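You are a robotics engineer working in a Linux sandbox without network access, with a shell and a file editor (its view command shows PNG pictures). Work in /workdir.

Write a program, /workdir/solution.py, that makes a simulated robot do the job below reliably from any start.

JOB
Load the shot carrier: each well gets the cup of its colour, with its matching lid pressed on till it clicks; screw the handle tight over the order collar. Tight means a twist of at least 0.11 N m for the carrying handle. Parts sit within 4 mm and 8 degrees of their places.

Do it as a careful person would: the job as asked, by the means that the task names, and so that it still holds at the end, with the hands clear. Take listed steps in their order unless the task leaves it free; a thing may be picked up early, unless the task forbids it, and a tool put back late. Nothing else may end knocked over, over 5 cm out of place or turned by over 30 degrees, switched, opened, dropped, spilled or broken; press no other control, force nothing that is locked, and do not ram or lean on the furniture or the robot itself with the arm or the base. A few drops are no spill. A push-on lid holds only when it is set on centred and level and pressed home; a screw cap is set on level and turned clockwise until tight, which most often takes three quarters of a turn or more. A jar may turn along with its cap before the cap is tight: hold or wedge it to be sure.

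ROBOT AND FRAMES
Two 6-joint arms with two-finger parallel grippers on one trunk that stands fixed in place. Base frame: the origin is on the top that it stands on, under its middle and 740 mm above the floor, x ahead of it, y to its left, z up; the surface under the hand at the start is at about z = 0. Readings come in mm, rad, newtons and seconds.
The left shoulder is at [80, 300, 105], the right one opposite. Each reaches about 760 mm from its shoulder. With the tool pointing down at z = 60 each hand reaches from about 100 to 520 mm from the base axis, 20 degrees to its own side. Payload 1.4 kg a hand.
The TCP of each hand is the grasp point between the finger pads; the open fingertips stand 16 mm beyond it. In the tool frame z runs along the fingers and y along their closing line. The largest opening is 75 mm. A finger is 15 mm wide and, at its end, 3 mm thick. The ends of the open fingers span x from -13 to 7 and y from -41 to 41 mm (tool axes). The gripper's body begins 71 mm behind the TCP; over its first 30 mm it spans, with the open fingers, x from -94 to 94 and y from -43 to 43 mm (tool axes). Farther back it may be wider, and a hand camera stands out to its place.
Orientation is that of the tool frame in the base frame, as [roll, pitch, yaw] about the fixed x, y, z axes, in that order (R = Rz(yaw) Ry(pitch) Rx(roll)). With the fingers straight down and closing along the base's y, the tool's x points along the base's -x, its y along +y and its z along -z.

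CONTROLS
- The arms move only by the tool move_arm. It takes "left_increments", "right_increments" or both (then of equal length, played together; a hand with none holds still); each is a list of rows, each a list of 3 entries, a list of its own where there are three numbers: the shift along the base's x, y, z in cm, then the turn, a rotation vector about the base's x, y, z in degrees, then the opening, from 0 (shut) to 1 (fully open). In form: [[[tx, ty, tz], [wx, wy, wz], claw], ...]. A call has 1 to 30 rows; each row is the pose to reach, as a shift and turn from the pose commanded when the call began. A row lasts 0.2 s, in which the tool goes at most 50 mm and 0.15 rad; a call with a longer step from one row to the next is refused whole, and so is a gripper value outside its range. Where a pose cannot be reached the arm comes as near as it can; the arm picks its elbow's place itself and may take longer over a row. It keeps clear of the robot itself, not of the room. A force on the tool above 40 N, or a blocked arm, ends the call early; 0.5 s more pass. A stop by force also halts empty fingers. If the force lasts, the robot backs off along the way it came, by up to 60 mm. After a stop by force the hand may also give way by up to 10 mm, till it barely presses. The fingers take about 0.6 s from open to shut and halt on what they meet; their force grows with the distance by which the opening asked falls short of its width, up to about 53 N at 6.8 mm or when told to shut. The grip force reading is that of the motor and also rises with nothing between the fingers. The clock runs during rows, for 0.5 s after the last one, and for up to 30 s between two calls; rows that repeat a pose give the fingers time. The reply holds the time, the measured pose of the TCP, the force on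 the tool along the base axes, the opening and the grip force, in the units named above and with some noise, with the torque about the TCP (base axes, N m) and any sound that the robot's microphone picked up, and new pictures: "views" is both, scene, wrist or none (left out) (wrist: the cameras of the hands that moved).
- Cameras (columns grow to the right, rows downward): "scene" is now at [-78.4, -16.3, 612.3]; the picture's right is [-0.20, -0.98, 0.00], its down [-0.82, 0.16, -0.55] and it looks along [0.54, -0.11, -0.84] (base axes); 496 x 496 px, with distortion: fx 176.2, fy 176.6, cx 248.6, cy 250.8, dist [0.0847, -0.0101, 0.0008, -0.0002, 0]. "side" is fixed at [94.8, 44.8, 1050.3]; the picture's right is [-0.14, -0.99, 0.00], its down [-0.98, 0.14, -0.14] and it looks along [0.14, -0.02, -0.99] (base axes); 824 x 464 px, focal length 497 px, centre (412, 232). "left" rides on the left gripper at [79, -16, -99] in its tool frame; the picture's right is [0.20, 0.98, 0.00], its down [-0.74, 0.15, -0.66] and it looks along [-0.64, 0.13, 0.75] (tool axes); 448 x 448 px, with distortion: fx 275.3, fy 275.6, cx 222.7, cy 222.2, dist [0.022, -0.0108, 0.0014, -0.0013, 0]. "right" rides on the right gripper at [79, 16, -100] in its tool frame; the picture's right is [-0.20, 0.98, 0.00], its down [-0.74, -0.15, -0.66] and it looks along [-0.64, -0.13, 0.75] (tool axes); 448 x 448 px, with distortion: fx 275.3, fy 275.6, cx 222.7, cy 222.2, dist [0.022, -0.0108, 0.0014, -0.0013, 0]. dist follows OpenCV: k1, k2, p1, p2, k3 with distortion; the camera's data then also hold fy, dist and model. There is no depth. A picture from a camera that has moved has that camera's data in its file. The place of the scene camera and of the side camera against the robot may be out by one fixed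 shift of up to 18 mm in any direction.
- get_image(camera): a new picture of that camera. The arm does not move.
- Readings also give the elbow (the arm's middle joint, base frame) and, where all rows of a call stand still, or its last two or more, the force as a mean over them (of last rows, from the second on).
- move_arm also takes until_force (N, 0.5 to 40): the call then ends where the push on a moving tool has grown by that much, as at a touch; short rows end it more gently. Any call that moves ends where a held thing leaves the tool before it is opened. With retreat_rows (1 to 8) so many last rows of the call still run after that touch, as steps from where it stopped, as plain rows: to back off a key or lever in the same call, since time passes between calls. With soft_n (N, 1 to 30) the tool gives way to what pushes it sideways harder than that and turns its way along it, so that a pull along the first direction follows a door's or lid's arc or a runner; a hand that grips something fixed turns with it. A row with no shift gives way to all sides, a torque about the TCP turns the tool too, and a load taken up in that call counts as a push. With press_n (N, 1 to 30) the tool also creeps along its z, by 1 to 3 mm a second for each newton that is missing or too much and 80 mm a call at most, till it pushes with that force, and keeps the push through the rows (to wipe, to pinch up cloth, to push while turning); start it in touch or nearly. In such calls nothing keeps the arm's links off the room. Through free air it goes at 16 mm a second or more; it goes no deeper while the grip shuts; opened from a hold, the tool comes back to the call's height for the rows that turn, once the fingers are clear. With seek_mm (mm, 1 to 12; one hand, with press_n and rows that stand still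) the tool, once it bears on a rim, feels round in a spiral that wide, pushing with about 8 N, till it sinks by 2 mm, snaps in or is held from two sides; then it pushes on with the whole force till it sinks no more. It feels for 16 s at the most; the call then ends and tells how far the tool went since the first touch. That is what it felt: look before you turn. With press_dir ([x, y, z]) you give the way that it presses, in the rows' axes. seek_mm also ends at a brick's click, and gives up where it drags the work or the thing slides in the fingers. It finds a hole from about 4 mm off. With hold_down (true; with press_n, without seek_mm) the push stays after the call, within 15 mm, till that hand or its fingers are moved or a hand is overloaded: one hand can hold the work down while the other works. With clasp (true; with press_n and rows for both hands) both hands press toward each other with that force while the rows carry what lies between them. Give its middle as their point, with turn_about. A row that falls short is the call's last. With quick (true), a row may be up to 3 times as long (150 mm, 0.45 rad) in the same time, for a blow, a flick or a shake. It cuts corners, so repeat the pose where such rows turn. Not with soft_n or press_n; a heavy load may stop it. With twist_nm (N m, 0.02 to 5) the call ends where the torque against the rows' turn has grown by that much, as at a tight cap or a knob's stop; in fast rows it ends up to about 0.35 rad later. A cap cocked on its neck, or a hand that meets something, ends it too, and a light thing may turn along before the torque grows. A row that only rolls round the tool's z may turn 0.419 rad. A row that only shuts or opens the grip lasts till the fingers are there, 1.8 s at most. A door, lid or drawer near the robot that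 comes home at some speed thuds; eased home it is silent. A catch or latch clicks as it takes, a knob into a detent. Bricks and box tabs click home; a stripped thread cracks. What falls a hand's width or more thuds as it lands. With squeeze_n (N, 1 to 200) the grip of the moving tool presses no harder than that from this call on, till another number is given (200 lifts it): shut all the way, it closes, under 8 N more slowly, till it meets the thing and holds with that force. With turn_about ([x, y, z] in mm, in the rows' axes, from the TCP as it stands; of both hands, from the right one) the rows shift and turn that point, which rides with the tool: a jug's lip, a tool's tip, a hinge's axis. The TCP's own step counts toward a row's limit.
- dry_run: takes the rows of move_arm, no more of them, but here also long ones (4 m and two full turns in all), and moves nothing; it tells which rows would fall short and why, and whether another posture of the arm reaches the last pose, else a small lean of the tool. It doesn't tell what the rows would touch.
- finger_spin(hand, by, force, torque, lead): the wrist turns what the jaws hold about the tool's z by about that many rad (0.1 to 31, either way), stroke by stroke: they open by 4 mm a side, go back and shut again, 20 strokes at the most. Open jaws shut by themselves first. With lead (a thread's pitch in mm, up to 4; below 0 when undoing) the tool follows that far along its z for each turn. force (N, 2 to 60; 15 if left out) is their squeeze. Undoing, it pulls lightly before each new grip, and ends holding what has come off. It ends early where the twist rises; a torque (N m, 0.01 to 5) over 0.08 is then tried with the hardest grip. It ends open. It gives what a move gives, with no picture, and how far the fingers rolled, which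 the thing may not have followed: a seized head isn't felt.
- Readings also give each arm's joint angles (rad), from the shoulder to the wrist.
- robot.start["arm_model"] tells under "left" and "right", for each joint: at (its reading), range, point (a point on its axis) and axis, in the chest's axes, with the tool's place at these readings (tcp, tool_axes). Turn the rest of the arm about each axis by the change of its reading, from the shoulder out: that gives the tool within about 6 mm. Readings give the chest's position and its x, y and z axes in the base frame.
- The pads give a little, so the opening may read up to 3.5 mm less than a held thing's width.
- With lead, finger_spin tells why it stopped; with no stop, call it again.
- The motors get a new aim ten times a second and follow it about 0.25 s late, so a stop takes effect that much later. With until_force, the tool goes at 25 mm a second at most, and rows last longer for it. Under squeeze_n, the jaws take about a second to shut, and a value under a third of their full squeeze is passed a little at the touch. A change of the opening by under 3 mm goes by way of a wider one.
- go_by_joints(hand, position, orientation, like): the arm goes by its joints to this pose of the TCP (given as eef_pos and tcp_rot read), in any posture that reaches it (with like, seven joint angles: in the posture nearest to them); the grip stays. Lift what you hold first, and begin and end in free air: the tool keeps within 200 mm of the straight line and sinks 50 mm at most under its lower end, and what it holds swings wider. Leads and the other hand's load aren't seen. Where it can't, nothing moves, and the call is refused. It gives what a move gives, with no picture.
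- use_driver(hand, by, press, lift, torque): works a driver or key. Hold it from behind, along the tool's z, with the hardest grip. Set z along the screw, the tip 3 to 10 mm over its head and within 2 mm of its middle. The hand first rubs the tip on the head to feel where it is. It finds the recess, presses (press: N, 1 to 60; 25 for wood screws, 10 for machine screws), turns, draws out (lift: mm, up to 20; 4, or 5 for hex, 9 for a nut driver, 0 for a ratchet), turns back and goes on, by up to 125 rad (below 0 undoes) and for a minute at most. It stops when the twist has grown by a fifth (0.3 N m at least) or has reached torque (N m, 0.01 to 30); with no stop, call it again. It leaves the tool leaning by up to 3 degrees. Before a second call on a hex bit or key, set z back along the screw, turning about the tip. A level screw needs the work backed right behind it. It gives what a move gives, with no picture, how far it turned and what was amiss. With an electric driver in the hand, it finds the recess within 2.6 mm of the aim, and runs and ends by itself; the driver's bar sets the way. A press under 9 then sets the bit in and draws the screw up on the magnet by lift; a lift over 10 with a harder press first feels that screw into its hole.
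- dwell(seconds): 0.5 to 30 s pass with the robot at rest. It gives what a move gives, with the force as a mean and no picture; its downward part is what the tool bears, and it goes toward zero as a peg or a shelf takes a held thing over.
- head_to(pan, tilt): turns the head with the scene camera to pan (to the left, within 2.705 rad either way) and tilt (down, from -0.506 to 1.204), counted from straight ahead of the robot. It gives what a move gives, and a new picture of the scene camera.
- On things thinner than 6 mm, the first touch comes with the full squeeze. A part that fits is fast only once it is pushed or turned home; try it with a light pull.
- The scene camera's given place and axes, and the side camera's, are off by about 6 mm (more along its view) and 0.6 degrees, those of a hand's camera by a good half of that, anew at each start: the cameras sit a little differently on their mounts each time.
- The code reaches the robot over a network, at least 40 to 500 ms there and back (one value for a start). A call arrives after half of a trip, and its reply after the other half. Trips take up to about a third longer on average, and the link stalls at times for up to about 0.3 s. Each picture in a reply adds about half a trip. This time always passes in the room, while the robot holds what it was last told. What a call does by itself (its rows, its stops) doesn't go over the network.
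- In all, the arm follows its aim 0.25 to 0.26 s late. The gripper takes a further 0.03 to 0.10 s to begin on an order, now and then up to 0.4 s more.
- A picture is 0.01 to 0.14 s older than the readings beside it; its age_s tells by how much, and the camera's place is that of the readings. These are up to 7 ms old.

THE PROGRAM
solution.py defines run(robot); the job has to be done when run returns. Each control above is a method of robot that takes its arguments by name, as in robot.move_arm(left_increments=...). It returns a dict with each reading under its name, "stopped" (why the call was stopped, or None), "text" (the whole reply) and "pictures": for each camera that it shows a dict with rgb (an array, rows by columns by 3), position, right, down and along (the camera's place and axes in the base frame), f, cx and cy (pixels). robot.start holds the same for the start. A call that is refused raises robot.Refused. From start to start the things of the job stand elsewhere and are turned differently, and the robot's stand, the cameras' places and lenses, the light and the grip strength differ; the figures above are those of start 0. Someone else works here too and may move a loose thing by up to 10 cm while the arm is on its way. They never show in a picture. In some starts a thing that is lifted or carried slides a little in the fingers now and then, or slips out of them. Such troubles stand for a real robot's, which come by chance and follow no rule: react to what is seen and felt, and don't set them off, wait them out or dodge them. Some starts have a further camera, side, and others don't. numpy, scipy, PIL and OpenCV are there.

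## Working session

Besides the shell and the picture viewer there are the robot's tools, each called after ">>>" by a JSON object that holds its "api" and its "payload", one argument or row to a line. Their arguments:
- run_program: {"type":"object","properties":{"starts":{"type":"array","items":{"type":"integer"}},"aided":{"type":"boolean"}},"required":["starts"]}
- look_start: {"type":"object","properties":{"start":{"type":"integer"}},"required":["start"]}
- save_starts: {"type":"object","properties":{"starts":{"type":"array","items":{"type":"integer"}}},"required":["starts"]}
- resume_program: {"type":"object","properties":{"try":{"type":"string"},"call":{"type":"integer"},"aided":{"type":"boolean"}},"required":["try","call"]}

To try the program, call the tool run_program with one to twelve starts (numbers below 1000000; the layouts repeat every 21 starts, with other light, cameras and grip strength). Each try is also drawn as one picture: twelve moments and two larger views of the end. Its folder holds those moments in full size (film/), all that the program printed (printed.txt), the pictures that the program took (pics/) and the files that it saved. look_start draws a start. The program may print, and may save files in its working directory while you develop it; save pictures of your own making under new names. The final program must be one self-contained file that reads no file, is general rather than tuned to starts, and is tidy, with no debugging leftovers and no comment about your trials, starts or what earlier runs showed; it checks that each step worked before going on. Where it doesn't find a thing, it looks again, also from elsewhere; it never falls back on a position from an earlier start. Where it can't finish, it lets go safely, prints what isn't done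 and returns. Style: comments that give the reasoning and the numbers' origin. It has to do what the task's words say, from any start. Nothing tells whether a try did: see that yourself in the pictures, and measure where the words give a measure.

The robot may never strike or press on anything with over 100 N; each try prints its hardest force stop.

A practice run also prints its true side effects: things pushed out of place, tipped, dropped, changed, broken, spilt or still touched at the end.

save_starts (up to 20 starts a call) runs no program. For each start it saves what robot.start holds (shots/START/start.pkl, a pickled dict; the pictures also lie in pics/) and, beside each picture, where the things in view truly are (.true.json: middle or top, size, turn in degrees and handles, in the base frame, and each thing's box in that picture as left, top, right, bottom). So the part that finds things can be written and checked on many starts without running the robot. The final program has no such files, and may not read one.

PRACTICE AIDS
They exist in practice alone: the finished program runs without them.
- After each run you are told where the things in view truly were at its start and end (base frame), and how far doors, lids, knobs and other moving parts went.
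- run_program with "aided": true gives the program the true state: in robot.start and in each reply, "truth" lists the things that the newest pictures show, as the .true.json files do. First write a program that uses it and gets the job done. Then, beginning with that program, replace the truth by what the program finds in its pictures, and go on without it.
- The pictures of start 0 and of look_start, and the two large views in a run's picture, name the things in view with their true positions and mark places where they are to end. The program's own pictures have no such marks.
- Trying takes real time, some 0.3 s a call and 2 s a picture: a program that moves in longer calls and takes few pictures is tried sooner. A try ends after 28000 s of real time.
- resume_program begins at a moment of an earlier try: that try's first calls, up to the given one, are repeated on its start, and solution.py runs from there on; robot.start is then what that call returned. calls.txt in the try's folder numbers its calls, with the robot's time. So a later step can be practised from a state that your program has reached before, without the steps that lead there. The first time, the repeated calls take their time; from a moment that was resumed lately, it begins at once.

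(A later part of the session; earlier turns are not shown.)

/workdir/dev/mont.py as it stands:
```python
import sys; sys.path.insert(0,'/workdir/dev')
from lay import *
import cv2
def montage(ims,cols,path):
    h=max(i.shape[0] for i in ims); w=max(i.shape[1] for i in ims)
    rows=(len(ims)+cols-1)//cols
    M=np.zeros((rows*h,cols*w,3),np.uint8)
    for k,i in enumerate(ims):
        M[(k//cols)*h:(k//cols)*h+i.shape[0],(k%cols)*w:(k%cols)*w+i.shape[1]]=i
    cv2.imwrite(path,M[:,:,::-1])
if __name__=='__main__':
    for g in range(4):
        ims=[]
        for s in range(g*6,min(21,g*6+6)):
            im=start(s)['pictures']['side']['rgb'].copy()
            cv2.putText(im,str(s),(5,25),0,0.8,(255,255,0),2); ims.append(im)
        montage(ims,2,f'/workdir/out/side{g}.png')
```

```bash
cd /workdir; cat src/h_survey.py src/i_job.py src/z_run.py
```

```text
# ---------------------------------------------------------------------------- looking round

class Survey(Room):
    """Fills the room with what the cameras show, and keeps it up to date."""

    def __init__(self, robot):
        super().__init__({hand: Arm(robot, hand) for hand in SIDE})
        self.robot = robot
        self.sightings = {hand: [] for hand in SIDE}

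    def other(self, arm):
        return next(a for a in self.arms.values() if a is not arm)

    def bearing(self, arm, place):
        x, y, _ = place - arm_base(arm.hand)
        return np.arctan2(y, x)

    def go_to_first(self, arm, poses, margin=25):
        """Travel to the first of these poses that is within reach and well above everything."""
        gap = self.obstacles(arm, tall=True)
        for pose in poses:
            joints = arm.joints_for(pose)
            if joint_margin(joints) > 0.06 and gap(arm_balls(arm, joints, WIDE)) > margin:
                try:
                    path = self.route(arm, pose, effort=3)
                except Failed:
                    continue
                arm.follow(path)
                return pose
        return None

    def rise(self, arm):
        """Straight up until the fingers are above everything, leaning the hand as far as that takes."""
        for lean in range(0, 50, 5):
            pose = Pose([*arm.pose.p[:2], 155], arm.pose.R @ rot_y(-lean * DEG))
            if joint_margin(arm.joints_for(pose)) > 0.1:
                arm.glide(pose)
                return

    def park(self, arm):
        """Fold the arm up, as far to its own side as the wall lets it."""
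        foot = arm_base(arm.hand) * [1, 1, 0]
        poses = [Pose(foot + radius * heading(bearing) + 170 * UP, tool_axes(bearing, 15 * DEG))
                 for bearing in SIDE[arm.hand] * DEG * np.array([30, 15, 0, -15, -30, -45]) for radius in (200, 160)]
        if min(norm(pose.p - arm.pose.p) for pose in poses) > 12:
            self.go_to_first(arm, poses)

    def scene_view(self):
        view = View(self.robot.get_image(camera="scene")["pictures"]["scene"])
        for arm in self.arms.values():
            hide_arm(view, arm)
        return view

    def view_poses(self, arm, place, turn, tilt, height=150):
        """Poses from which the camera has a place in the clear half of its picture, the nearest to the wish first."""
        for less, more, higher in sorted(itertools.product((0, 0.3, 0.6, 1), range(0, 41, 8), (0, 40, 90)),
                                         key=lambda c: 40 * c[0] + c[1] + c[2] / 3):
            lean = (tilt + more) * DEG
            if lean < 52 * DEG:
                axes = tool_axes(self.bearing(arm, place) + (1 - less) * turn * DEG, lean)
                eye = axes @ arm.mount.p + height * UP + higher * UP
                ray = axes @ rot_y(-21 * DEG) @ UP
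                yield Pose(place * [1, 1, 0] - (eye - ray * (eye[2] - DECK) / ray[2]) * [1, 1, 0] + (height + higher) * UP, axes)

    def look_at(self, arm, place, turn=0, tilt=0):
        pose = self.go_to_first(arm, self.view_poses(arm, place, turn, tilt))
        if pose is None:
            return None
        arm.settle(pose)
        return arm.look()

    def calibrate(self, arm):
        """Look at the carrier in postures that differ in every joint, and fit the arm's errors to that."""
        views, seen = [], []
        solids = carrier_solids(self.wells)
        for turn, tilt in ((0, 12), (45, 0), (50, 28), (0, 34), (-50, 28), (-45, 0), (0, -8)):
            view = self.look_at(arm, self.carrier.p, turn, tilt)
            if view is None:
                continue
            views.append(view)
            rough = find_carrier(view, self.wells, self.carrier.p)[0]
            fit = fit_outline(view, solids, rough, 30, 5 * DEG, (9, 6, 4, 3, 2, 2))
            log("calibration view", arm.hand, turn, tilt, fit.share, fit.count, (fit.pose.p - self.carrier.p).round(1))  # DEV
            if fit.share > 0.6 and fit.count > 150:
                seen.append((view.joints, self.carrier, view.pose.inverse() * fit.pose))
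                arm.calibrate(seen)
        if len(seen) < 3:
            raise Failed(f"the {arm.hand} camera does not see the carrier well")
        arm.locate_camera(views)
        left_over = arm.calibrate(seen)
        log("calibrated", arm.hand, left_over.round(1), (arm.error / ERROR_SD).round(2))  # DEV
        self.sightings[arm.hand] = seen
        for view in views:
            view.pose = arm.pose_at(view.joints) * arm.mount
        return views

    def sweep(self, arm):
        """Pictures of the table all round an arm."""
        foot = arm_base(arm.hand) * [1, 1, 0]
        views = []
        for bearing in SIDE[arm.hand] * DEG * np.array([-65, -35, -5, 25]):
            pose = self.go_to_first(arm, [Pose(foot + radius * heading(bearing) + 180 * UP, tool_axes(bearing, tilt * DEG))
                                          for radius, tilt in ((215, 10), (215, 17), (160, 20))])
            if pose:
                views.append(arm.look())
        return views

    def is_open_table(self, places, thing):
        """Which of these places a thing could stand at."""
        x, y, _ = self.leaflet.inverse()(places).T
        free = (x < LEAFLET_TO_WALL) & ((x < 0) | (np.abs(y) > LEAFLET_HALF))
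        free &= np.min([norm((places - arm_base(hand))[:, :2]) for hand in SIDE], axis=0) < 880
        free &= norm(places - self.carrier.p) > 70 + thing.radius
        for t in self.things.values():
            if t is not thing:
                free &= norm((places - t.place)[:, :2]) > 0.7 * (t.radius + thing.radius)
        return free

    def identify(self, views, wanted):
        """Enter the wanted things that the views show, the surest first; return the others."""
        for view in views:
            view.hide(self.carrier(np.vstack([circle(79, z, 24) for z in (0, WELL_TOP)])))
        found = {t: find_part(views, t, lambda places: self.is_open_table(places, t)) for t in wanted}
        while found:
            thing = max(found, key=lambda t: found[t][1])
            if found[thing][1] < 0.55:
                break
            thing.place, score = found.pop(thing)
            log("found", thing.name, thing.place.round(), round(score, 2))  # DEV
            self.things[thing.name] = thing
            # What it explains in the pictures must not be taken for another thing as well.
            for view in views:
                hide_part(view, thing, Pose(thing.place))
            for t in found:
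                if t.colour == thing.colour:
                    found[t] = find_part(views, t, lambda places: self.is_open_table(places, t))
        log("not found", {t.name: f for t, f in found.items()})  # DEV
        return list(found)

    def look_round(self):
        for arm in self.arms.values():
            self.rise(arm)
        scene = self.scene_view()
        self.leaflet, _ = find_leaflet([scene])
        self.carrier, self.wells, _ = find_carrier(scene)
        for arm in self.arms.values():
            self.park(arm)
        views = []
        for arm in self.arms.values():
            views += self.calibrate(arm) + self.sweep(arm)
            self.park(arm)
        wanted = [Thing(kind, colour, np.zeros(3)) for kind in ("cup", "lid") for colour in COLOURS]
        wanted += [Thing(kind, None, np.zeros(3)) for kind in ("collar", "handle", "stand")]
        keep("survey", views=views, job=self)  # DEV
        self.identify(views, wanted)


# ---------------------------------------------------------------------------- picking and placing

# How each kind is held: the height on its axis that comes to (x, z) of the tool frame, and the squeeze.
# A cup hangs by its rim with the fingertips still above the well's ring; the collar is taken by its upper half.
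Hold = namedtuple("Hold", "height x z squeeze")
HOLDS = {"cup": Hold(51, -6, -8, 18), "lid": Hold(6, -0.5, 10, 30), "collar": Hold(14, -1, 8, 25),
         "handle": Hold(96, -3, 2, 50)}
Plan = namedtuple("Plan", "cost arm tilt yaw opening seat_yaw")
HOVER = 40.0


def hold_pose(thing, foot, yaw, tilt):
    """The tool's pose that holds a thing standing at foot, with the fingertips at least 1.5 mm above that."""
    hold, axes = HOLDS[thing.kind], tool_axes(yaw, tilt)
    pose = Pose(foot + hold.height * UP - axes @ [hold.x, 0, hold.z], axes)
    return pose.raised(max(0, foot[2] + 1.5 - pose(FINGER[:3])[:, 2].min()))


class Job(Survey):
    def stances(self, arm, thing, foot, tilt, openings, lift):
        """(cost, yaw, opening) of each way to hold a thing at foot, and `lift` above it."""
        gap = self.obstacles(arm, [thing])
        for turn in range(-120, 121, 10):
            yaw = self.bearing(arm, foot) + turn * DEG
            pose = hold_pose(thing, foot, yaw, tilt)
            joints = arm.joints_for(pose)
            margin = min(joint_margin(joints), joint_margin(arm.joints_for(pose.raised(lift))))
            for opening in openings if margin > 0.025 else ():
                clear = gap(arm_balls(arm, joints, opening))
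                if clear > 1:
                    cost = (turn / 45) ** 2 + 60 / min(clear, 20) + 0.3 / min(margin, 0.15)
                    yield cost + 0.3 * (openings[0] - opening), yaw, opening

    def choose(self, thing, seat, lift):
        """The best arm and stance to take a thing and to set it down at seat, or None."""
        openings = [min(WIDE, 2 * thing.radius + spare) for spare in (24, 11)]
        plans = []
        for arm, tilt in itertools.product(self.arms.values(), np.arange(0, 56, 5) * DEG):
            take = min(self.stances(arm, thing, thing.place, tilt, openings, HOVER), default=None)
            put = take and min(self.stances(arm, thing, seat, tilt, [2 * thing.radius + 5], lift), default=None)
            if put:
                plans.append(Plan(take[0] + put[0] + (tilt / DEG - 15) ** 2 / 80, arm, tilt, *take[1:], put[1]))
        return min(plans, key=lambda plan: plan.cost, default=None)

    def locate(self, view, thing, span):
        """A thing's foot, if the view shows it within about `span` of where it was."""
        places = thing.place * [1, 1, 0] + grid(*[np.arange(-span, span + 1, 3)] * 2, [0])
        rough, score = best_place([view], part_probes(thing), places, (3, 3, 0))
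        starts = [Pose(thing.place), Pose(rough)]
        fit = max((fit_outline(view, thing.solids, Pose(thing.place), (span, span, 2), 0, start=s) for s in starts),
                  key=lambda fit: fit.share)
        log("locate", thing.name, score, fit.share, fit.count, (fit.pose.p - thing.place).round(1), fit.pose.p.round(1), true_rel(thing.name))  # DEV
        keep("locate", view=view, solids=thing.solids, pose=fit.pose, name=thing.name)  # DEV
        return fit.pose.p if fit.share > 0.45 else None

    def pick(self, thing, plan):
        arm = plan.arm
        self.park(self.other(arm))
        self.travel(arm, hold_pose(thing, thing.place, plan.yaw, plan.tilt).raised(HOVER))
        arm.opening = plan.opening
        for height, span in ((HOVER, 12), (18, 3), (0, 3)):
            arm.settle(hold_pose(thing, thing.place, plan.yaw, plan.tilt).raised(height))
            place = self.locate(arm.look(), thing, span)
            if place is None:
                arm.glide(arm.aim().raised(HOVER - height))
                return False
            thing.place = place
        goal = hold_pose(thing, thing.place, plan.yaw, plan.tilt)
        log("grasp miss", (goal.p - arm.pose.p).round(2))  # DEV
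        if norm(goal.p - arm.pose.p) > 0.8:
            arm.settle(goal)
        arm.grip = arm.pose.inverse() * Pose(thing.place, rot_z(plan.yaw))
        arm.grip.p[1] = 0
        arm.set_opening(0, squeeze_n=HOLDS[thing.kind].squeeze)
        arm.held = thing
        log("gripped", arm.width, arm.reply[arm.hand + "_grip_force"])  # DEV
        arm.glide(goal.raised(HOVER), step=8)
        self.measure_grip(arm, arm.look())
        return True

    def measure_grip(self, arm, view):
        """See how the held thing sits between the fingers, and mask it in the view."""
        thing, in_tool = arm.held, copy.copy(view)
        in_tool.pose = arm.mount
        fit = fit_outline(in_tool, thing.solids, arm.grip, (2, 0.5, 2), np.array([1, 3, 1]) * DEG,
                          pivot=HOLDS[thing.kind].height * UP)
        log("grip", thing.name, arm.width, fit.share, fit.count, (fit.pose.p - arm.grip.p).round(1), (rotvec(fit.pose.R @ arm.grip.R.T) / DEG).round(1), true_rel(thing.name))  # DEV
        keep("grip", view=in_tool, solids=thing.solids, pose=fit.pose, name=thing.name, guess=arm.grip)  # DEV
        if fit.share > 0.5:
            arm.grip = fit.pose
        hide_part(view, thing, arm.pose * arm.grip)

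    def loaded_solids(self):
        return carrier_solids(self.wells) + [s for t in self.things.values() if t.seat is not None
                                             for s in moved_solids(t.solids, t.seat)]

    def measure_carrier(self, view):
        fit = fit_outline(view, self.loaded_solids(), self.carrier, (4, 4, 2), np.array([0.4, 0.4, 3]) * DEG)
        log("carrier", fit.share, fit.count, (fit.pose.p - self.carrier.p).round(1), (rotvec(fit.pose.R @ self.carrier.R.T) / DEG).round(1))  # DEV
        keep("carrier", view=view, solids=self.loaded_solids(), pose=fit.pose, name="carrier")  # DEV
        self.carrier = Pose(fit.pose.p * [1, 1, 0], turn_between(fit.pose.R[:, 2], UP) @ fit.pose.R)
        return fit.pose

    def line_up(self, arm, seat, yaw, heights):
        """Bring the held thing upright over a seat of the carrier; returns the tool's pose that seats it."""
        carrier = self.carrier
        for k, height in enumerate(heights + heights[-1:] * 2):
            goal = Pose(carrier(seat), rot_z(yaw)) * arm.grip.inverse()
            miss = goal(arm.grip.p) - arm.pose(arm.grip.p)
            log("line up", height, miss.round(1))  # DEV
            if k == 0:
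                self.travel(arm, goal.raised(height))
            elif k >= len(heights) and norm(miss[:2]) < 0.6:
                break
            arm.settle(goal.raised(height))
            view = arm.look()
            self.measure_grip(arm, view)
            carrier = self.measure_carrier(view)
        return goal

    def lower(self, arm, goal, height):
        """Shake the held thing down toward `height` above its seat; returns how high it stays."""
        arm.glide(goal.raised(height), step=1.5, shake=0.7, calm=6)
        log("lowered to", height, (arm.pose.p - goal.p).round(1), arm.reply[arm.hand + "_force"], true_rel(arm.held.name))  # DEV
        return arm.pose.p[2] - goal.p[2]

    def let_go(self, arm, lift):
        thing = arm.held
        arm.set_opening(arm.width + 7)
        arm.held = None
        arm.glide(arm.aim().raised(lift), step=5)
        arm.opening = WIDE
        log("let go", thing.name, true_rel(thing.name))  # DEV

    def load(self, name, seat, entry):
        thing = self.things[name]
        for _ in range(3):
            plan = self.choose(thing, self.carrier(seat), entry + 25)
            log("plan", name, plan.cost, plan.arm.hand, plan.tilt / DEG, plan.yaw / DEG, plan.opening, plan.seat_yaw / DEG)  # DEV
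            if self.pick(thing, plan):
                break
            thing.place = np.r_[true_rel(name)["at"], 0] + self.carrier.p - np.r_[true_rel(name)["carrier"][:2], 0]  # DEV
        arm = plan.arm
        goal = self.line_up(arm, seat, plan.seat_yaw, [entry + 20, entry + 4])
        if thing.kind == "lid":
            for height in (2, -3, -8, -14, -20, -27):
                self.lower(arm, goal, height)
                if "click" in arm.reply["text"]:
                    break
            arm.glide(goal)
        elif self.lower(arm, goal, entry - 8) < entry - 3:
            self.lower(arm, goal, -2)
        if thing.kind == "handle":
            keep("handle", job=self, goal=goal, hand=arm.hand)  # DEV
            return
        self.let_go(arm, entry + 22)
        thing.seat, thing.place = seat, self.carrier(seat)
        arm.settle(arm.aim())
        self.measure_carrier(arm.look())


def run(robot):
    robot = Rec(robot)  # DEV
    job = Job(robot)
    job.look_round()
    job.load("collar", DECK * UP, STUD_TOP - DECK)
    for colour, well in job.wells.items():
        job.load(colour + " cup", well, WELL_TOP - DECK)
    for colour, well in job.wells.items():
        job.load(colour + " lid", well + 43 * UP, 9)
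    job.load("handle", (DECK + COLLAR_HEIGHT) * UP, 13)
```

```bash
cd /workdir/dev; ls; cat build.py rec.py lib.py ed.py; cat o; cat show.py embed.py; cat x5.py; cat mock.py
```

```text
arm0.py
build.py
ed.py
embed.py
kin.py
lay.py
lib.py
mock.py
mont.py
o
rec.py
show.py
state.py
t1.py
t10.py
t11.py
t12.py
t13.py
t14.py
t15.py
t16.py
t17.py
t2.py
t3.py
t4.py
t5.py
t6.py
t7.py
t8.py
t9.py
util.py
vis0.py
x1.py
x2.py
x3.py
x4.py
x5.py
x6.py
import glob,sys,re
src=''.join(open(f).read() for f in sorted(glob.glob('/workdir/src/*.py')))
if 'final' in sys.argv:
    src=''.join(l for l in src.splitlines(True) if not l.rstrip().endswith('# DEV')).rstrip()+'\n'
else:
    src+='\n'+open('/workdir/dev/rec.py').read()
    for f in sys.argv[1:]: src+='\n'+open('/workdir/dev/'+f).read()
compile(src,'s','exec'); open('/workdir/solution.py','w').write(src); print(len(src.splitlines()),'lines')
import pickle, time as _time, types as _types, traceback as _tb, builtins as _b
np.set_printoptions(precision=2,suppress=True,linewidth=200)
_R=[None]
class Rec:
    """records every call (development only)"""
    def __init__(s,robot):
        s._r=robot; s.start=robot.start; s.Refused=robot.Refused; s.n=0; s.t=0; s.truth={}; _R[0]=s
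        s._f=open('log.pkl','wb'); s._put(('start',{},robot.start,None)); s.tag=None
    def _put(s,x):
        r=dict(x[2])
        if x[0]!='start': r['pictures']={c:{k:(cv2.imencode('.jpg',v,[1,97])[1] if k=='rgb' else v) for k,v in p.items()} for c,p in (r.get('pictures') or {}).items()}
        pickle.dump((x[0],x[1],r,x[3]),s._f); s._f.flush()
    def __getattr__(s,name):
        fn=getattr(s._r,name)
        def call(**kw):
            r=fn(**kw); s.n+=1; s.t=r.get('t',s.t); s._put((name,kw,r,s.tag))
            for t in r.get('truth') or []: s.truth[t['name']]=t
            odd={k:v for k,v in r.items() if v and not any(w in k for w in ('text','eef_pos','tcp_rot','_force','wrist_torque','grip_width','joint','elbow','chest','head pan','truth','pictures','mean force','stops so far')) and k!='t'}
            if odd: log('   !',name,odd)
            return r
        return call
_out=[None]
def log(*a):
    if _R[0] is None: return _b.print(*a)
    if _out[0] is None: _out[0]=open('out.txt','w')
    _out[0].write(f'[{_R[0].n} {_R[0].t:.0f}s] '+' '.join(f'{x:.2f}' if isinstance(x,(float,np.floating)) else str(x) for x in a)+'\n'); _out[0].flush()
def _plain(x):
    if isinstance(x,Pose): return ('Pose',x.p,x.R)
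    if isinstance(x,View): return ('View',{k:(cv2.imencode('.png',(v*0.6).clip(0,255).round().astype(np.uint8))[1] if k=='rgb' else np.packbits(v>0.5) if k=='hidden' else _plain(v)) for k,v in vars(x).items() if k!='maps'})
    if isinstance(x,(Arm,Thing,Room)): return ('Obj',type(x).__name__,{k:_plain(v) for k,v in vars(x).items() if k!='robot'})
    if isinstance(x,dict): return {k:_plain(v) for k,v in x.items()}
    if isinstance(x,Solid): return ('Solid',tuple(x))
    if isinstance(x,(list,tuple,set)): return [_plain(v) for v in x]
    return x
def keep(tag,**kw):
    if _R[0] is not None:
        with open('keep.pkl','ab') as f: pickle.dump((tag,_R[0].n,_plain(kw)),f)
def true_rel(name):
    T=_R[0].truth; w=name.split(); k=[n for n in T if all(x in n.split() for x in w)]
    if not k or 'shot carrier' not in T: return None
    t,c=T[k[0]],T['shot carrier']
    return dict(at=t['centre'][:2],z=t['foot_top_z'],tilt=t['tilt'],yaw=t['yaw'],carrier=c['centre'][:2]+[c['yaw']])
if 'run' in globals():
    _run=run
    def run(robot):
        try: _run(robot)
        except Exception as e: log(_tb.format_exc()); _b.print('CRASH',repr(e))
import glob
_src=''.join(open(f).read() for f in sorted(glob.glob('/workdir/src/*.py')))
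exec(compile(_src,'src','exec'))
import sys; sys.path.insert(0,'/workdir/dev')
from util import load,pics,lab,crop,montage,truth,start,rundir
import pickle
def overlay(view,solids,pose,half=None,out=400,text='',edges=True):
    pts,px,n,st=outline(view,solids,pose)
    if len(px)==0: return lab(np.zeros((out,out,3),np.uint8),text)
    c=(px.max(0)+px.min(0))/2; half=half or max(20,(px.max(0)-px.min(0)).max()/2+10)
    im=crop(view.rgb.clip(0,255).astype(np.uint8),c[0],c[1],half,out)
    e,f=find_edges(view,px,n,st,2)
    for P,col in (((e[f],(255,0,255)),) if edges else ())+((px,(0,255,255)),):
        for x,y in (P-c+half)*out/(2*half): cv2.circle(im,(int(round(x)),int(round(y))),1,col,-1)
    return lab(im[::-1,::-1].copy(),text)
def kindof(name):
    w=name.split()
    return (w[2],w[0]) if len(w)==3 else (w[-1],None)
class Fake:
    def __init__(s,start): s.start=start
    def get_image(s,camera): return s.r
def fakeview(arm,reply):
    arm.robot.r=reply; return arm.look()
def showmask(v):
    im=v.rgb.clip(0,255).astype(np.uint8); cs,_=cv2.findContours((v.hidden>0.5).astype(np.uint8),cv2.RETR_LIST,cv2.CHAIN_APPROX_NONE); cv2.drawContours(im,cs,-1,(0,255,255),1); return im[::-1,::-1].copy()
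exec(open('/workdir/dev/rec.py').read())
def _un(x):
    if isinstance(x,tuple):
        if x[0]=='Pose': return Pose(x[1],x[2])
        if x[0]=='Solid': return Solid(*x[1])
        if x[0]=='View':
            v=View.__new__(View); vars(v).update({k:_un(w) for k,w in x[1].items()}); v.rgb=cv2.imdecode(v.rgb,1).astype(np.float32)/np.float32(0.6); v.hidden=np.unpackbits(v.hidden).reshape(v.rgb.shape[:2]).astype(np.float32); v.maps={}; return v
        if x[0]=='Obj':
            c=globals()[x[1]]; o=c.__new__(c); vars(o).update(_un(x[2])); return o
    if isinstance(x,dict): return {k:_un(v) for k,v in x.items()}
    if isinstance(x,list): return [_un(v) for v in x]
    return x
def kept(run,tags=None,lo=0,hi=1e9):
    out=[]
    with open(rundir(run)+'/keep.pkl','rb') as f:
        while True:
            try: tag,n,kw=pickle.load(f)
            except EOFError: break
            if (tags is None or tag in tags) and lo<=n<=hi: out.append(_types.SimpleNamespace(tag=tag,n=n,**_un(kw)))
    return out
import glob
def sub(name,old,new,count=1):
    p=glob.glob(f'/workdir/src/{name}*.py')[0]; s=open(p).read()
    assert s.count(old)>=1,('missing',name,old)
    assert count!=1 or s.count(old)==1,('many',name,old)
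    open(p,'w').write(s.replace(old,new))
def between(name,a,b,new):
    p=glob.glob(f'/workdir/src/{name}*.py')[0]; s=open(p).read()
    i=s.index(a); j=s.index(b,i+1) if b else len(s)
    open(p,'w').write(s[:i]+new+s[j:])
#!/bin/bash
# o run[:start] [grep -v pattern]
r=${1%%:*}; s=${1#*:}; [ "$s" = "$1" ] && s='*'
for f in /workdir/runs/$(printf %03d $r)_start$s/out.txt; do echo "== $f"; sed "s/'//g; s/\.0\b//g; s/, carrier: .*//; s/  */ /g; s/\[ /[/g" $f | grep -Ev "${2:-XXXX}"; done
from lib import *
# show.py run tags lo hi [full]
run=sys.argv[1]; tags=sys.argv[2].split(','); lo,hi=int(sys.argv[3]),int(sys.argv[4]); full='full' in sys.argv
K=kept(run,tags,lo,hi); 
if 'only' in sys.argv: K=[k for k in K if sys.argv[sys.argv.index('only')+1] in k.name]
ims=[]
for k in K[:12]:
    if full:
        im=k.view.rgb.clip(0,255).astype(np.uint8)
        for x,y in outline(k.view,k.solids,k.pose)[1]: im[int(round(y)),int(round(x))]=(0,255,255)
        ims.append(lab(im[::-1,::-1].copy(),f'{k.n} {k.name}'))
    else: ims.append(overlay(k.view,k.solids,k.pose,out=330,text=f'{k.n} {k.name}'))
montage(ims,min(len(ims),3 if full else 4),'../out/m.png'); print(len(K))
# embed.py run tag : writes state.py that restores the job
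import sys,pickle,base64
from util import rundir
with open(rundir(sys.argv[1])+'/keep.pkl','rb') as f:
    while True:
        tag,n,kw=pickle.load(f)
        if tag==sys.argv[2] and (len(sys.argv)<4 or n>=int(sys.argv[3])): break
kw.pop('views',None)
src=open('lib.py').read(); un=src[src.index('def _un'):src.index('def kept')]
open('state.py','w').write(un+f'''
def restore(robot):
    import base64
    S=_types.SimpleNamespace(**_un(pickle.loads(base64.b64decode({base64.b64encode(pickle.dumps(kw))!r}))))
    robot=Rec(robot); S.job.robot=robot
    for a in S.job.arms.values():
        a.robot=robot
        if a.held: a.held=S.job.things[a.held.name]
    return S
''')
print('resume at call',n)
def run(robot):
    S=restore(robot); job=S.job; arm=job.arms[S.hand]; th=arm.held
    yaw,tilt=yaw_and_tilt(arm.pose.R); b=job.bearing(arm,job.carrier.p)
    foot=job.carrier.p+40*UP
    def at(y,dz=0): return hold_pose(th,foot+dz*UP,y,tilt)
    log([int(joint_margin(arm.joints_for(at(b+t*DEG)))*100) for t in range(-120,121,15)])
    def rep(tag):
        m=arm.reply[arm.hand+'_wrist_torque']; arm.stay(3,views='wrist'); r=arm.reply; y=yaw_and_tilt(arm.pose.R)[0]
        t=true_rel('handle')
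        log(tag,'yaw',y/DEG,'lag',wrap(y-yaw_and_tilt(arm.aim().R)[0])/DEG,(arm.pose.p-at(y).p).round(1),'Tz',m[2],r[arm.hand+'_wrist_torque'][2],'F',r[arm.hand+'_force'],'w',arm.width,t['z'],t['tilt'],t['yaw'],t['carrier'])
    for k in range(12):
        while yaw>b-60*DEG:
            arm.send([arm.reach(at(yaw-i*5*DEG,-4)) for i in range(1,10)]); yaw-=45*DEG; rep(k)
            if abs(true_rel('handle')['carrier'][2]+89)>20 or arm.reply['stopped']: return
        arm.set_opening(50); rep('open')
        arm.follow([arm.reach(at(y)) for y in np.linspace(yaw,b+70*DEG,22)]); yaw=b+70*DEG
        arm.settle(at(yaw)); arm.set_opening(0); rep('shut')
from lib import *
import time
class Mock:
    Refused=ValueError
    def __init__(s,n):
        s.start=start(n); s.r=dict(s.start); s.rows=0
    def move_arm(s,**kw):
        s.r=dict(s.r); s.r['stopped']=None
        for h in SIDE:
            if h+'_increments' in kw:
                rows=kw[h+'_increments']; assert 1<=len(rows)<=30; s.rows+=len(rows)
                pp,pR=np.zeros(3),np.eye(3)
                for p,w,c in rows:
                    R=rot(np.array(w)*DEG); assert norm(np.array(p)-pp)<5 and norm(rotvec(R@pR.T))<0.15,(p,pp,norm(rotvec(R@pR.T))); pp,pR=np.array(p),R
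                s.r[h+'_eef_pos']=np.array(s.r[h+'_eef_pos'])+10*pp; s.r[h+'_tcp_rot']=Rotation.from_matrix(pR@Rotation.from_euler('xyz',s.r[h+'_tcp_rot']).as_matrix()).as_euler('xyz'); s.r[h+'_grip_width']=75*c
        return s.r
    def get_image(s,camera): return s.r
def world(n,cls=None,things=True):
    job=(cls or Survey)(Mock(n)); T=truth(n); l=T['leaflet']; ly=np.radians(l['yaw']+90)
    job.leaflet=Pose(np.r_[l['centre'][:2],0]-96.5*heading(ly),rot_z(ly)); c=T['shot carrier']; job.carrier=Pose(np.r_[c['centre'][:2],0],rot_z(np.radians(c['yaw']+90)))
    job.wells={c:WELL_CIRCLE*heading(a*DEG)+DECK*UP for c,a in (('yellow',0),('red',120),('green',240))}
    for a in job.arms.values(): job.rise(a)
    for a in job.arms.values(): job.park(a)
    if things:
        for k,t in T.items():
            if k not in('leaflet','shot carrier'):
                th=Thing(*kindof(k),np.r_[t['centre'][:2],0]); job.things[th.name]=th
    return job
def desc(a,P=None):
    P=P or a.pose; y,t=yaw_and_tilt(P.R); d=P.p-arm_base(a.hand); b=np.arctan2(d[1],d[0])
    return f'b{b/DEG:.0f} r{norm(d[:2]):.0f} z{P.p[2]:.0f} y{wrap(y-b)/DEG:.0f} t{t/DEG:.0f}'
```

```bash
cd /workdir; ls; ls runs 2>/dev/null | head -30; ls shots | head -50; cat dev/util.py; cat dev/t16.py; cat dev/t17.py
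```

```text
dev
out
pics
runs
shots
solution.py
src
start0
002_start1
004_start0
005_start20
005_start24
005_start3
005_start6
006_start0
007_start0
008_start0
008_start1
008_start14
009_start0
009_start1
010_start0
010_start1
011_start3
012_start3
013_start3
014_start3
0
1
10
11
12
13
14
15
16
17
18
19
2
20
21
22
23
24
25
26
27
28
29
3
30
31
32
33
34
35
36
37
38
39
4
5
6
7
8
9
import sys; sys.path.insert(0,'/workdir/dev')
import pickle,glob,cv2,numpy as np
from mont import montage
from lay import truth,start
np.set_printoptions(precision=2,suppress=True,linewidth=200)
def rundir(n):
    a=str(n).split(":"); return sorted(glob.glob(f"/workdir/runs/{int(a[0]):03d}_"+(f"start{a[1]}" if len(a)>1 else "*")))[0]
def load(n):
    out=[]
    with open(rundir(n)+'/log.pkl','rb') as f:
        while True:
            try: out.append(pickle.load(f))
            except EOFError: break
    return out
def pics(n,cams=('left','right')):
    return [(i,c,p,e[2]) for i,e in enumerate(load(n)) for c,p in (e[2].get('pictures') or {}).items() if c in cams]
def lab(im,t):
    im=im.copy(); cv2.putText(im,str(t),(4,18),0,0.55,(255,255,0),2); return im
def crop(im,cx,cy,half,out=448,flip=False):
    M=np.array([[2*half/out,0,cx-half],[0,2*half/out,cy-half]],float)
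    o=cv2.warpAffine(im,M,(out,out),flags=cv2.INTER_CUBIC|cv2.WARP_INVERSE_MAP)
    return o[::-1,::-1].copy() if flip else o
from mock import *
for n in range(21):
    t=time.time(); job=world(n,things=False)
    for a in job.arms.values():
        o=[desc(a)]
        for turn,tilt in ((0, 12), (45, 0), (50, 28), (0, 34), (-50, 28), (-45, 0), (0, -8)):
            v=job.look_at(a,job.carrier.p,turn,tilt); o.append(desc(a).split(' ',2)[2] if v else '-')
        o.append(len(job.sweep(a))); job.park(a); o.append(desc(a).split()[0])
        if n in (0,1,8,11,14,18,9) or '-' in o: print(n,a.hand[0],*o,job.robot.rows,'%.1fs'%(time.time()-t),sep='|')
from lib import *
from scipy.optimize import least_squares
def cup(g,c): return [Solid(c,g[0],g[1]-0.05,g[1]),Solid('plain',20,0,g[1]-0.05),Solid('plain',g[0]+0.6,g[1]-0.05,g[3],g[0]),Solid('shiny',g[4],g[3],51.7,g[2])]
def lid(g,c): return [Solid(c,g[0],0,g[1])]
def collar(g,c): return [Solid('shiny',g[0],0,g[1],g[2]),Solid('plain',g[2],0,g[1]-0.05)]
def handle(g,c): return [Solid('black',g[0],g[1],104),Solid('shiny',g[2],g[4],g[1]),Solid('shiny',g[3],0,g[4])]
K=[k for r in sys.argv[1:] for k in kept(r,['locate']) if setattr(k,'run',r) is None]
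for f,g in ((cup,[22.4,42,23.2,50.3,25]),(lid,[28,11]),(collar,[13.7,20,5]),(handle,[15.6,88,6,11,16])):
    g=np.array(g,float); V=[k for k in K if f.__name__ in k.name and fit_outline(k.view,k.solids,k.pose,2,0,(2,)).share>0.6]; names=sorted({(k.run,k.name) for k in V})
    for it in range(4):
        D=[]
        for k in V:
            c=k.name.split()[0]; S=f(g,c); ft=fit_outline(k.view,S,k.pose,4,0,(3,2)); k.pose=ft.pose; k.share=ft.share
            P,px,n,st=outline(k.view,S,k.pose); e,ok=find_edges(k.view,px,n,st,2); P,n,e=P[ok],n[ok],e[ok]
            r=norm(P[:,:2]); J=[]
            for j in range(len(g)):
                S2=f(g+np.eye(len(g))[j],c); d=np.zeros_like(P)
                for a,b in zip(S,S2):
                    if a.stuff=='plain': continue
                    for ra,rb in ((a.radius,b.radius),(a.bore,b.bore)):
                        m=(np.abs(r-ra)<1e-6)&(P[:,2]>a.bottom-1e-6)&(P[:,2]<a.top+1e-6); d[m,:2]=(rb-ra)*P[m,:2]/r[m,None]
                        for za,zb in ((a.top,b.top),(a.bottom,b.bottom)): d[m&(np.abs(P[:,2]-za)<1e-6),2]=zb-za
                J.append(d)
            D.append((k,P,np.array(J),n,e))
        def res(x):
            out=[];pos={}
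            for i,(k,P,J,n,e) in enumerate(D):
                p=k.pose.p+x[len(g)+3*i:][:3]; pos.setdefault((k.run,k.name),[]).append(p)
                r=((k.view.project(P+np.tensordot(x[:len(g)],J,1)+p)-e)*n).sum(1); out.append(np.sign(r)*np.sqrt(np.log1p((r/0.5)**2)))
            for p in pos.values(): out.append(((p-np.mean(p,0))/0.4).ravel()); out.append([np.mean(p,0)[2]/1.2])
            return np.concatenate(out)
        x=least_squares(res,np.zeros(len(g)+3*len(D)),max_nfev=10).x; g=g+x[:len(g)]
    print(f.__name__,g,len(V),'share',np.mean([k.share for k in V]).round(2),np.min([k.share for k in V]).round(2),'z',np.array([k.pose.p[2] for k in V]).round(1)[:15])
```

View /workdir/start0/pics/000_scene.png

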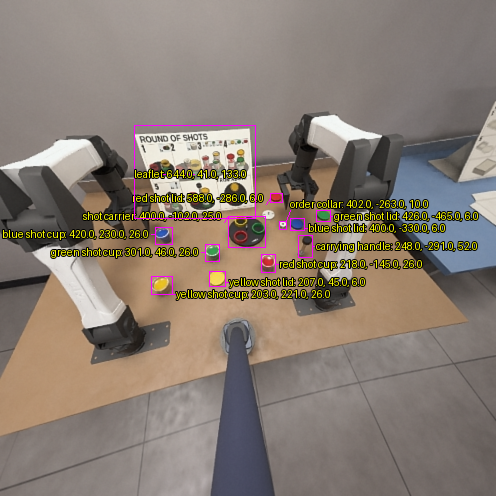

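```bash
cd /workdir/dev; cat lay.py; ls ../runs/012_start3; ./o 12 "settle|calibration" | cut -c1-170 | head -120
```

```text
import json,glob,pickle,numpy as np
def truth(s):
    T={}
    for f in glob.glob(f'/workdir/shots/{s}/pics/*.true.json'):
        for t in json.load(open(f))['things']:
            T[t['name']]=t
    return T
def start(s): return pickle.load(open(f'/workdir/shots/{s}/start.pkl','rb'))
if __name__=='__main__':
    for s in range(40):
        T=truth(s); d=start(s)
        print(s, list(d['pictures']), d['left_eef_pos'], d['right_eef_pos'], d['head pan, tilt'], d['pictures']['scene']['position'], d['pictures']['side']['position'] if 'side' in d['pictures'] else None)
        print('    ', '; '.join(f"{k.replace(' shot','')} {int(v['centre'][0])},{int(v['centre'][1])}" + (f" z{v['foot_top_z']}" if v['foot_top_z'][0]!=0 else '')+(f" tilt{v['tilt']}" if v['tilt'] else '') for k,v in sorted(T.items())))
    S={}
    for s in range(40):
        for k,v in truth(s).items(): S.setdefault(k,set()).add(tuple(v['size']))
    print(S)
calls.txt
film
film.png
keep.pkl
log.pkl
out.txt
pics
printed.txt
solution.py
== /workdir/runs/012_start3/out.txt
[26 67s] calibrated left [0.8 1.2 0.6 1.5 0.8 1.6 1. ] [0.12 0.02 0.34 0.13 -0.75 -0.12 0.66 -0.45 0.92 0.66 0.59 0.25 0.56 0.9 0.18]
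[56 142s] calibrated right [0.6 1.4 1.1 1.3 1.1 2.3 0.8] [-0.01 0.08 0.2 -0.34 0.58 1.63 -0.2 -0.52 0.19 0.24 0.32 -0.37 0.54 -0.34 0.07]
[65 160s] found green lid [427. -108. 0.] 1.11
[65 160s] found red lid [304. -188. 0.] 1.09
[65 160s] found yellow lid [213. 112. 0.] 1.08
[65 160s] found stand [437. -171. 0.] 1.05
[65 160s] found collar [482. -284. 0.] 1.05
[65 160s] found blue lid [353. -277. 0.] 1.03
[65 160s] found handle [136. 16. 0.] 0.96
[65 160s] found green cup [154. -150. 0.] 0.91
[65 160s] found yellow cup [358. 109. 0.] 0.89
[65 160s] found red cup [195. 199. 0.] 0.84
[65 160s] found blue cup [383. 283. 0.] 0.76
[65 160s] not found {}
[65 160s] plan collar 26.99 right 25.00 2.12 51.00 39.06
[68 173s] locate collar 0.95 0.94 84 [1.4 3.7 0.5] [483.5 -280.7 0.5] {at: [480, -283], z: [0, 20], tilt: 0, yaw: 122
[70 177s] locate collar 0.83 0.97 84 [-0. -0. 0.1] [483.5 -280.7 0.7] {at: [480, -283], z: [0, 20], tilt: 0, yaw: 122
[72 181s] locate collar 0.25 0.86 75 [0.6 -0.9 -0.3] [484. -281.6 0.3] {at: [480, -283], z: [0, 20], tilt: 0, yaw: 122
[72 181s] grasp miss [1.55 -1.54 0.31]
[74 187s] gripped 26.70 22.40
[76 190s] grip collar 26.70 1.00 57 [0.2 -0.4 -0.5] [0.6 -1.1 -0.2] {at: [479, -284], z: [35, 55], tilt: 0, yaw: 122
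[76 190s] line up 53.00 [-190.7 250.7 -19.6]
[80 203s] grip collar 26.70 0.98 56 [0.1 -0.1 -0.1] [0.3 0.4 -0.1] {at: [285, -37], z: [68, 89], tilt: 1, yaw: 158
[80 203s] carrier 0.98 387 [-0.4 0.3 0.1] [0.1 -0.1 -0.1]
[80 203s] line up 37.00 [-0.1 1.2 -52.1]
[82 208s] grip collar 26.70 1.00 57 [0.1 0. -0.1] [-0.1 -0. 0.1] {at: [285, -35], z: [52, 73], tilt: 1, yaw: 159
[82 208s] carrier 0.97 384 [0.3 -0.2 0.4] [0.1 0. -0.1]
[82 208s] line up 37.00 [0.3 -1.1 -36.2]
[84 212s] grip collar 26.70 0.98 56 [-0.1 0. 0.2] [-0. -0.1 0. ] {at: [285, -36], z: [54, 74], tilt: 1, yaw: 158
[84 212s] carrier 0.97 382 [-0.1 -0.2 0.2] [0.1 -0. 0. ]
[84 212s] line up 37.00 [-0.4 0.2 -37.6]
[85 216s] lowered to 25.00 [0.7 0.9 26.4] [-0.7, -0.7, 0.4] {at: [286, -35], z: [43, 63], tilt: 1, yaw: 158
[86 222s] lowered to -2 [1.1 0.7 -0.2] [-0.1, 0.6, 1.2] {at: [286, -35], z: [16, 36], tilt: 1, yaw: 158
[88 227s] let go collar {at: [286, -35], z: [16, 36], tilt: 0, yaw: 158
[90 231s] carrier 0.94 454 [0.1 0.3 0.4] [0.1 -0.1 -0. ]
[90 231s] plan green cup 13.22 right 10.00 27.84 74.00 47.23
[93 240s] locate green cup 1.06 0.83 140 [0.5 -1.6 0. ] [154.5 -152.1 0. ] {at: [149, -158], z: [0, 52], tilt: 0, yaw: 46
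[95 244s] locate green cup 0.96 0.81 136 [0.1 0.1 -0.5] [154.6 -152. -0.5] {at: [149, -158], z: [0, 52], tilt: 0, yaw: 46
[97 248s] locate green cup 0.84 0.69 117 [0.6 0.1 -0. ] [155.1 -151.9 -0.5] {at: [149, -158], z: [0, 52], tilt: 0, yaw: 46
[97 248s] grasp miss [1.25 0.7 0.25]
[99 255s] gripped 46.70 16.90
[101 258s] grip green cup 46.70 0.67 72 [-1.9 -0.1 1.6] [-0.2 -1. 0. ] {at: [150, -159], z: [35, 87], tilt: 0, yaw: 46
[101 258s] line up 36.00 [109.4 76.6 -17.5]
[104 267s] grip green cup 46.70 0.67 72 [-0.9 -0.2 0.7] [0. -0.5 -0. ] {at: [259, -83], z: [51, 105], tilt: 2, yaw: 65
[104 267s] carrier 0.87 231 [0.4 -0.6 0.1] [0.1 -0.3 0.1]
[104 267s] line up 20.00 [-0.7 -0.4 -33.5]
[106 271s] grip green cup 46.70 0.69 73 [1.2 0.8 -1.2] [-0.6 0.4 0.1] {at: [259, -83], z: [40, 93], tilt: 2, yaw: 65
[106 271s] carrier 0.87 219 [-0.4 0.6 0.2] [0.2 -0.4 0.2]
[106 271s] line up 20.00 [1.3 0.2 -23. ]
[108 275s] grip green cup 46.70 0.48 50 [1.6 -0.5 -2.1] [0.6 0.2 -0.1] {at: [259, -82], z: [35, 89], tilt: 2, yaw: 65
[108 275s] carrier 0.83 186 [0.5 -0.4 0.1] [-0. -0.1 -0. ]
[108 275s] line up 20.00 [1. 0.1 -18.4]
[110 280s] grip green cup 46.70 0.68 72 [-0. -0.1 0.1] [0.1 0. -0. ] {at: [261, -81], z: [37, 91], tilt: 2, yaw: 65
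[110 280s] carrier 0.87 228 [0.1 -0.2 0.2] [0.1 -0.2 -0.2]
[111 284s] lowered to 8.00 [1. 0.7 8.2] [1.5, 1.6, -0.2] {at: [261, -82], z: [25, 79], tilt: 1, yaw: 65
[112 287s] lowered to -2 [0.9 0.8 -0.8] [-0.2, 0.1, -0.2] {at: [262, -81], z: [17, 70], tilt: 1, yaw: 65
[114 291s] let go green cup {at: [262, -81], z: [16, 68], tilt: 0, yaw: 65
[116 295s] carrier 0.82 499 [-0.8 0.2 -0. ] [0.4 0.1 0.4]
[116 295s] plan yellow cup 13.72 right 20.00 53.93 74.00 43.58
[119 304s] locate yellow cup 0.96 0.76 127 [-1.1 0.6 1.9] [356.8 109.5 1.9] {at: [348, 106], z: [0, 52], tilt: 0, yaw: -14
[121 309s] locate yellow cup 0.88 0.68 117 [0. 0.6 -0.8] [356.8 110.1 1.1] {at: [348, 106], z: [0, 52], tilt: 0, yaw: -14
[123 313s] locate yellow cup 0.68 0.66 113 [-0. 0.3 -0. ] [356.8 110.4 1.1] {at: [348, 106], z: [0, 52], tilt: 0, yaw: -14
[123 313s] grasp miss [0.92 0.23 1.92]
[125 320s] gripped 47.00 16.00
[127 323s] grip yellow cup 47.00 0.55 61 [-4. -1. 5.6] [1.8 -0.9 -0.7] {at: [348, 106], z: [42, 94], tilt: 0, yaw: -14
[127 323s] line up 36.00 [-19.1 -146.2 -24.8]
[130 331s] grip yellow cup 47.00 0.64 71 [-1.4 0.7 1.4] [-1.7 -1.5 0.6] {at: [330, -39], z: [54, 108], tilt: 2, yaw: -25
[130 331s] carrier 0.86 307 [-0. 1. 0.2] [0.4 -0.1 -0.2]
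[130 331s] line up 20.00 [0.9 -1.2 -35.6]
[132 335s] grip yellow cup 47.00 0.62 69 [0.3 -0.2 -0.4] [-0.1 0. 0. ] {at: [330, -40], z: [36, 91], tilt: 2, yaw: -25
[132 335s] carrier 0.83 280 [0.3 -0.5 0.2] [0.5 -0.2 -0.1]
[132 335s] line up 20.00 [0.9 0.8 -18.1]
[134 339s] grip yellow cup 47.00 0.60 66 [0.5 -0.3 -0.6] [0.3 0.1 -0.1] {at: [332, -40], z: [40, 94], tilt: 2, yaw: -25
[134 339s] carrier 0.84 293 [0.2 0.2 0. ] [0.4 -0.3 -0.1]
[134 339s] line up 20.00 [-1.1 1.4 -21.8]
[136 344s] grip yellow cup 47.00 0.61 67 [-0.7 0.4 0.8] [-0.4 -0. 0.1] {at: [331, -38], z: [39, 93], tilt: 2, yaw: -25
[136 344s] carrier 0.83 301 [-0.4 0.3 0.2] [0.4 -0.2 0.1]
[137 348s] lowered to 8.00 [2.4 2.1 11.3] [1.4, 0.9, 1.4] {at: [333, -38], z: [28, 85], tilt: 5, yaw: -25
[138 351s] lowered to -2 [4.5 3.9 -0.7] [0.8, 1.1, 0.1] {at: [335, -35], z: [17, 72], tilt: 3, yaw: -26
[140 355s] let go yellow cup {at: [335, -35], z: [16, 68], tilt: 0, yaw: -26
[142 359s] carrier 0.80 411 [0.1 -0.5 0.1] [0.3 -0.2 -0.1]
[142 359s] plan red cup 14.64 right 25.00 74.90 74.00 56.39
[145 369s] locate red cup 0.85 0.70 118 [-0.8 3.3 2.1] [193.9 202.3 2.1] {at: [184, 196], z: [0, 52], tilt: 0, yaw: -65
[147 373s] locate red cup 0.74 0.73 123 [-0.3 -0.1 0.1] [193.6 202.2 2.2] {at: [184, 196], z: [0, 52], tilt: 0, yaw: -65
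[149 378s] locate red cup 0.59 0.70 118 [0.4 -0.4 0.3] [194. 201.9 2.5] {at: [184, 196], z: [0, 52], tilt: 0, yaw: -65
[149 378s] grasp miss [-0.36 -0.83 -0.26]
[151 384s] gripped 47.00 16.30
[153 387s] grip red cup 47.00 0.70 76 [-3.8 0. 3.2] [-0.5 -1.6 0.2] {at: [184, 193], z: [30, 83], tilt: 1, yaw: -65
[153 387s] line up 36.00 [72. -192.3 -15.9]
[156 397s] grip red cup 47.00 0.70 76 [-1.8 -0.5 1.6] [0.4 -0.3 -0.2] {at: [256, 2], z: [49, 103], tilt: 2, yaw: -83
[156 397s] carrier 0.78 409 [-0.2 -0.2 0.7] [0.4 0.1 -0. ]
[156 397s] line up 20.00 [-1.6 -0.2 -30.5]
[158 401s] grip red cup 47.00 0.71 77 [-1.1 -0.2 1.1] [0.1 -0.3 -0.1] {at: [255, 0], z: [39, 93], tilt: 2, yaw: -84
[158 401s] carrier 0.72 373 [0. 0.5 0.5] [0.7 0.2 0.2]
[158 401s] line up 20.00 [-0.5 0.1 -20.1]
[159 405s] lowered to 8.00 [0.9 3. 11.4] [-1.8, -1.5, -1] {at: [255, 3], z: [30, 85], tilt: 3, yaw: -83
[160 408s] lowered to -2 [4. 7.6 1.7] [-1.8, -2.5, -1.7] {at: [259, 7], z: [19, 77], tilt: 5, yaw: -83
[162 412s] let go red cup {at: [259, 6], z: [16, 68], tilt: 0, yaw: -82
[164 416s] carrier 0.75 529 [-0.5 -0.3 0.6] [0.2 -0.1 -0.3]
[164 416s] plan green lid 21.87 right 15.00 77.56 75.00 -12.68
[167 426s] locate green lid 1.07 0.95 74 [1.7 2.4 -1.9] [428.7 -106.1 -1.9] {at: [423, -110], z: [0, 11], tilt: 0, yaw: 126
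[169 431s] locate green lid 1.07 0.96 74 [0.1 -0.5 0.3] [428.7 -106.5 -1.6] {at: [423, -110], z: [0, 11], tilt: 0, yaw: 126
[171 435s] locate green lid 1.05 0.91 70 [-0.1 0.8 0.3] [428.6 -105.8 -1.3] {at: [423, -110], z: [0, 11], tilt: 0, yaw: 126
[171 435s] grasp miss [-0.52 -0.02 -0.6 ]
[172 438s] gripped 54.80 28.30
[174 440s] grip green lid 54.80 1.00 50 [0.1 -0.4 -0.4] [0.3 0.3 -0.1] {at: [422, -111], z: [34, 45], tilt: 0, yaw: 127
[174 440s] line up 29 [-160.9 31.6 26.1]
[178 455s] grip green lid 54.80 0.75 38 [-0.2 -0.1 0.7] [-0.2 -1.1 0.1] {at: [259, -79], z: [89, 100], tilt: 0, yaw: 37
[178 455s] carrier 0.75 471 [0.4 -0.2 0.1] [0.1 0.1 0.2]
[178 455s] line up 13 [1.2 -0.3 -27.9]
[180 460s] grip green lid 54.80 1.00 50 [0.2 0. -0.6] [0.2 1.2 -0.1] {at: [261, -79], z: [72, 84], tilt: 1, yaw: 36
[180 460s] carrier 0.76 396 [0. -0.3 0.1] [0. 0.1 -0.1]
[180 460s] line up 13 [-0.4 0.1 -12.4]
[181 463s] lowered to 2 [0.8 0.3 3.6] [-1.3, 0.3, -1.2] {at: [261, -79], z: [63, 75], tilt: 1, yaw: 36
[182 466s] lowered to -3 [1.2 0.9 0.9] [0.8, 1.3, 2.5] {at: [261, -78], z: [61, 73], tilt: 1, yaw: 37
[183 469s] lowered to -8 [1.5 1.4 0.5] [-0.3, 0.4, 4] {at: [262, -78], z: [60, 73], tilt: 2, yaw: 36
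[184 472s] lowered to -14 [1.7 1.6 0.1] [1.1, -1.1, 9.2] {at: [263, -78], z: [60, 73], tilt: 2, yaw: 36
[185 475s] ! move_arm {heard: snap}
[185 475s] lowered to -20 [1.6 0.6 -1. ] [-1.1, -0.7, 11.1] {at: [262, -79], z: [59, 72], tilt: 1, yaw: 37
```

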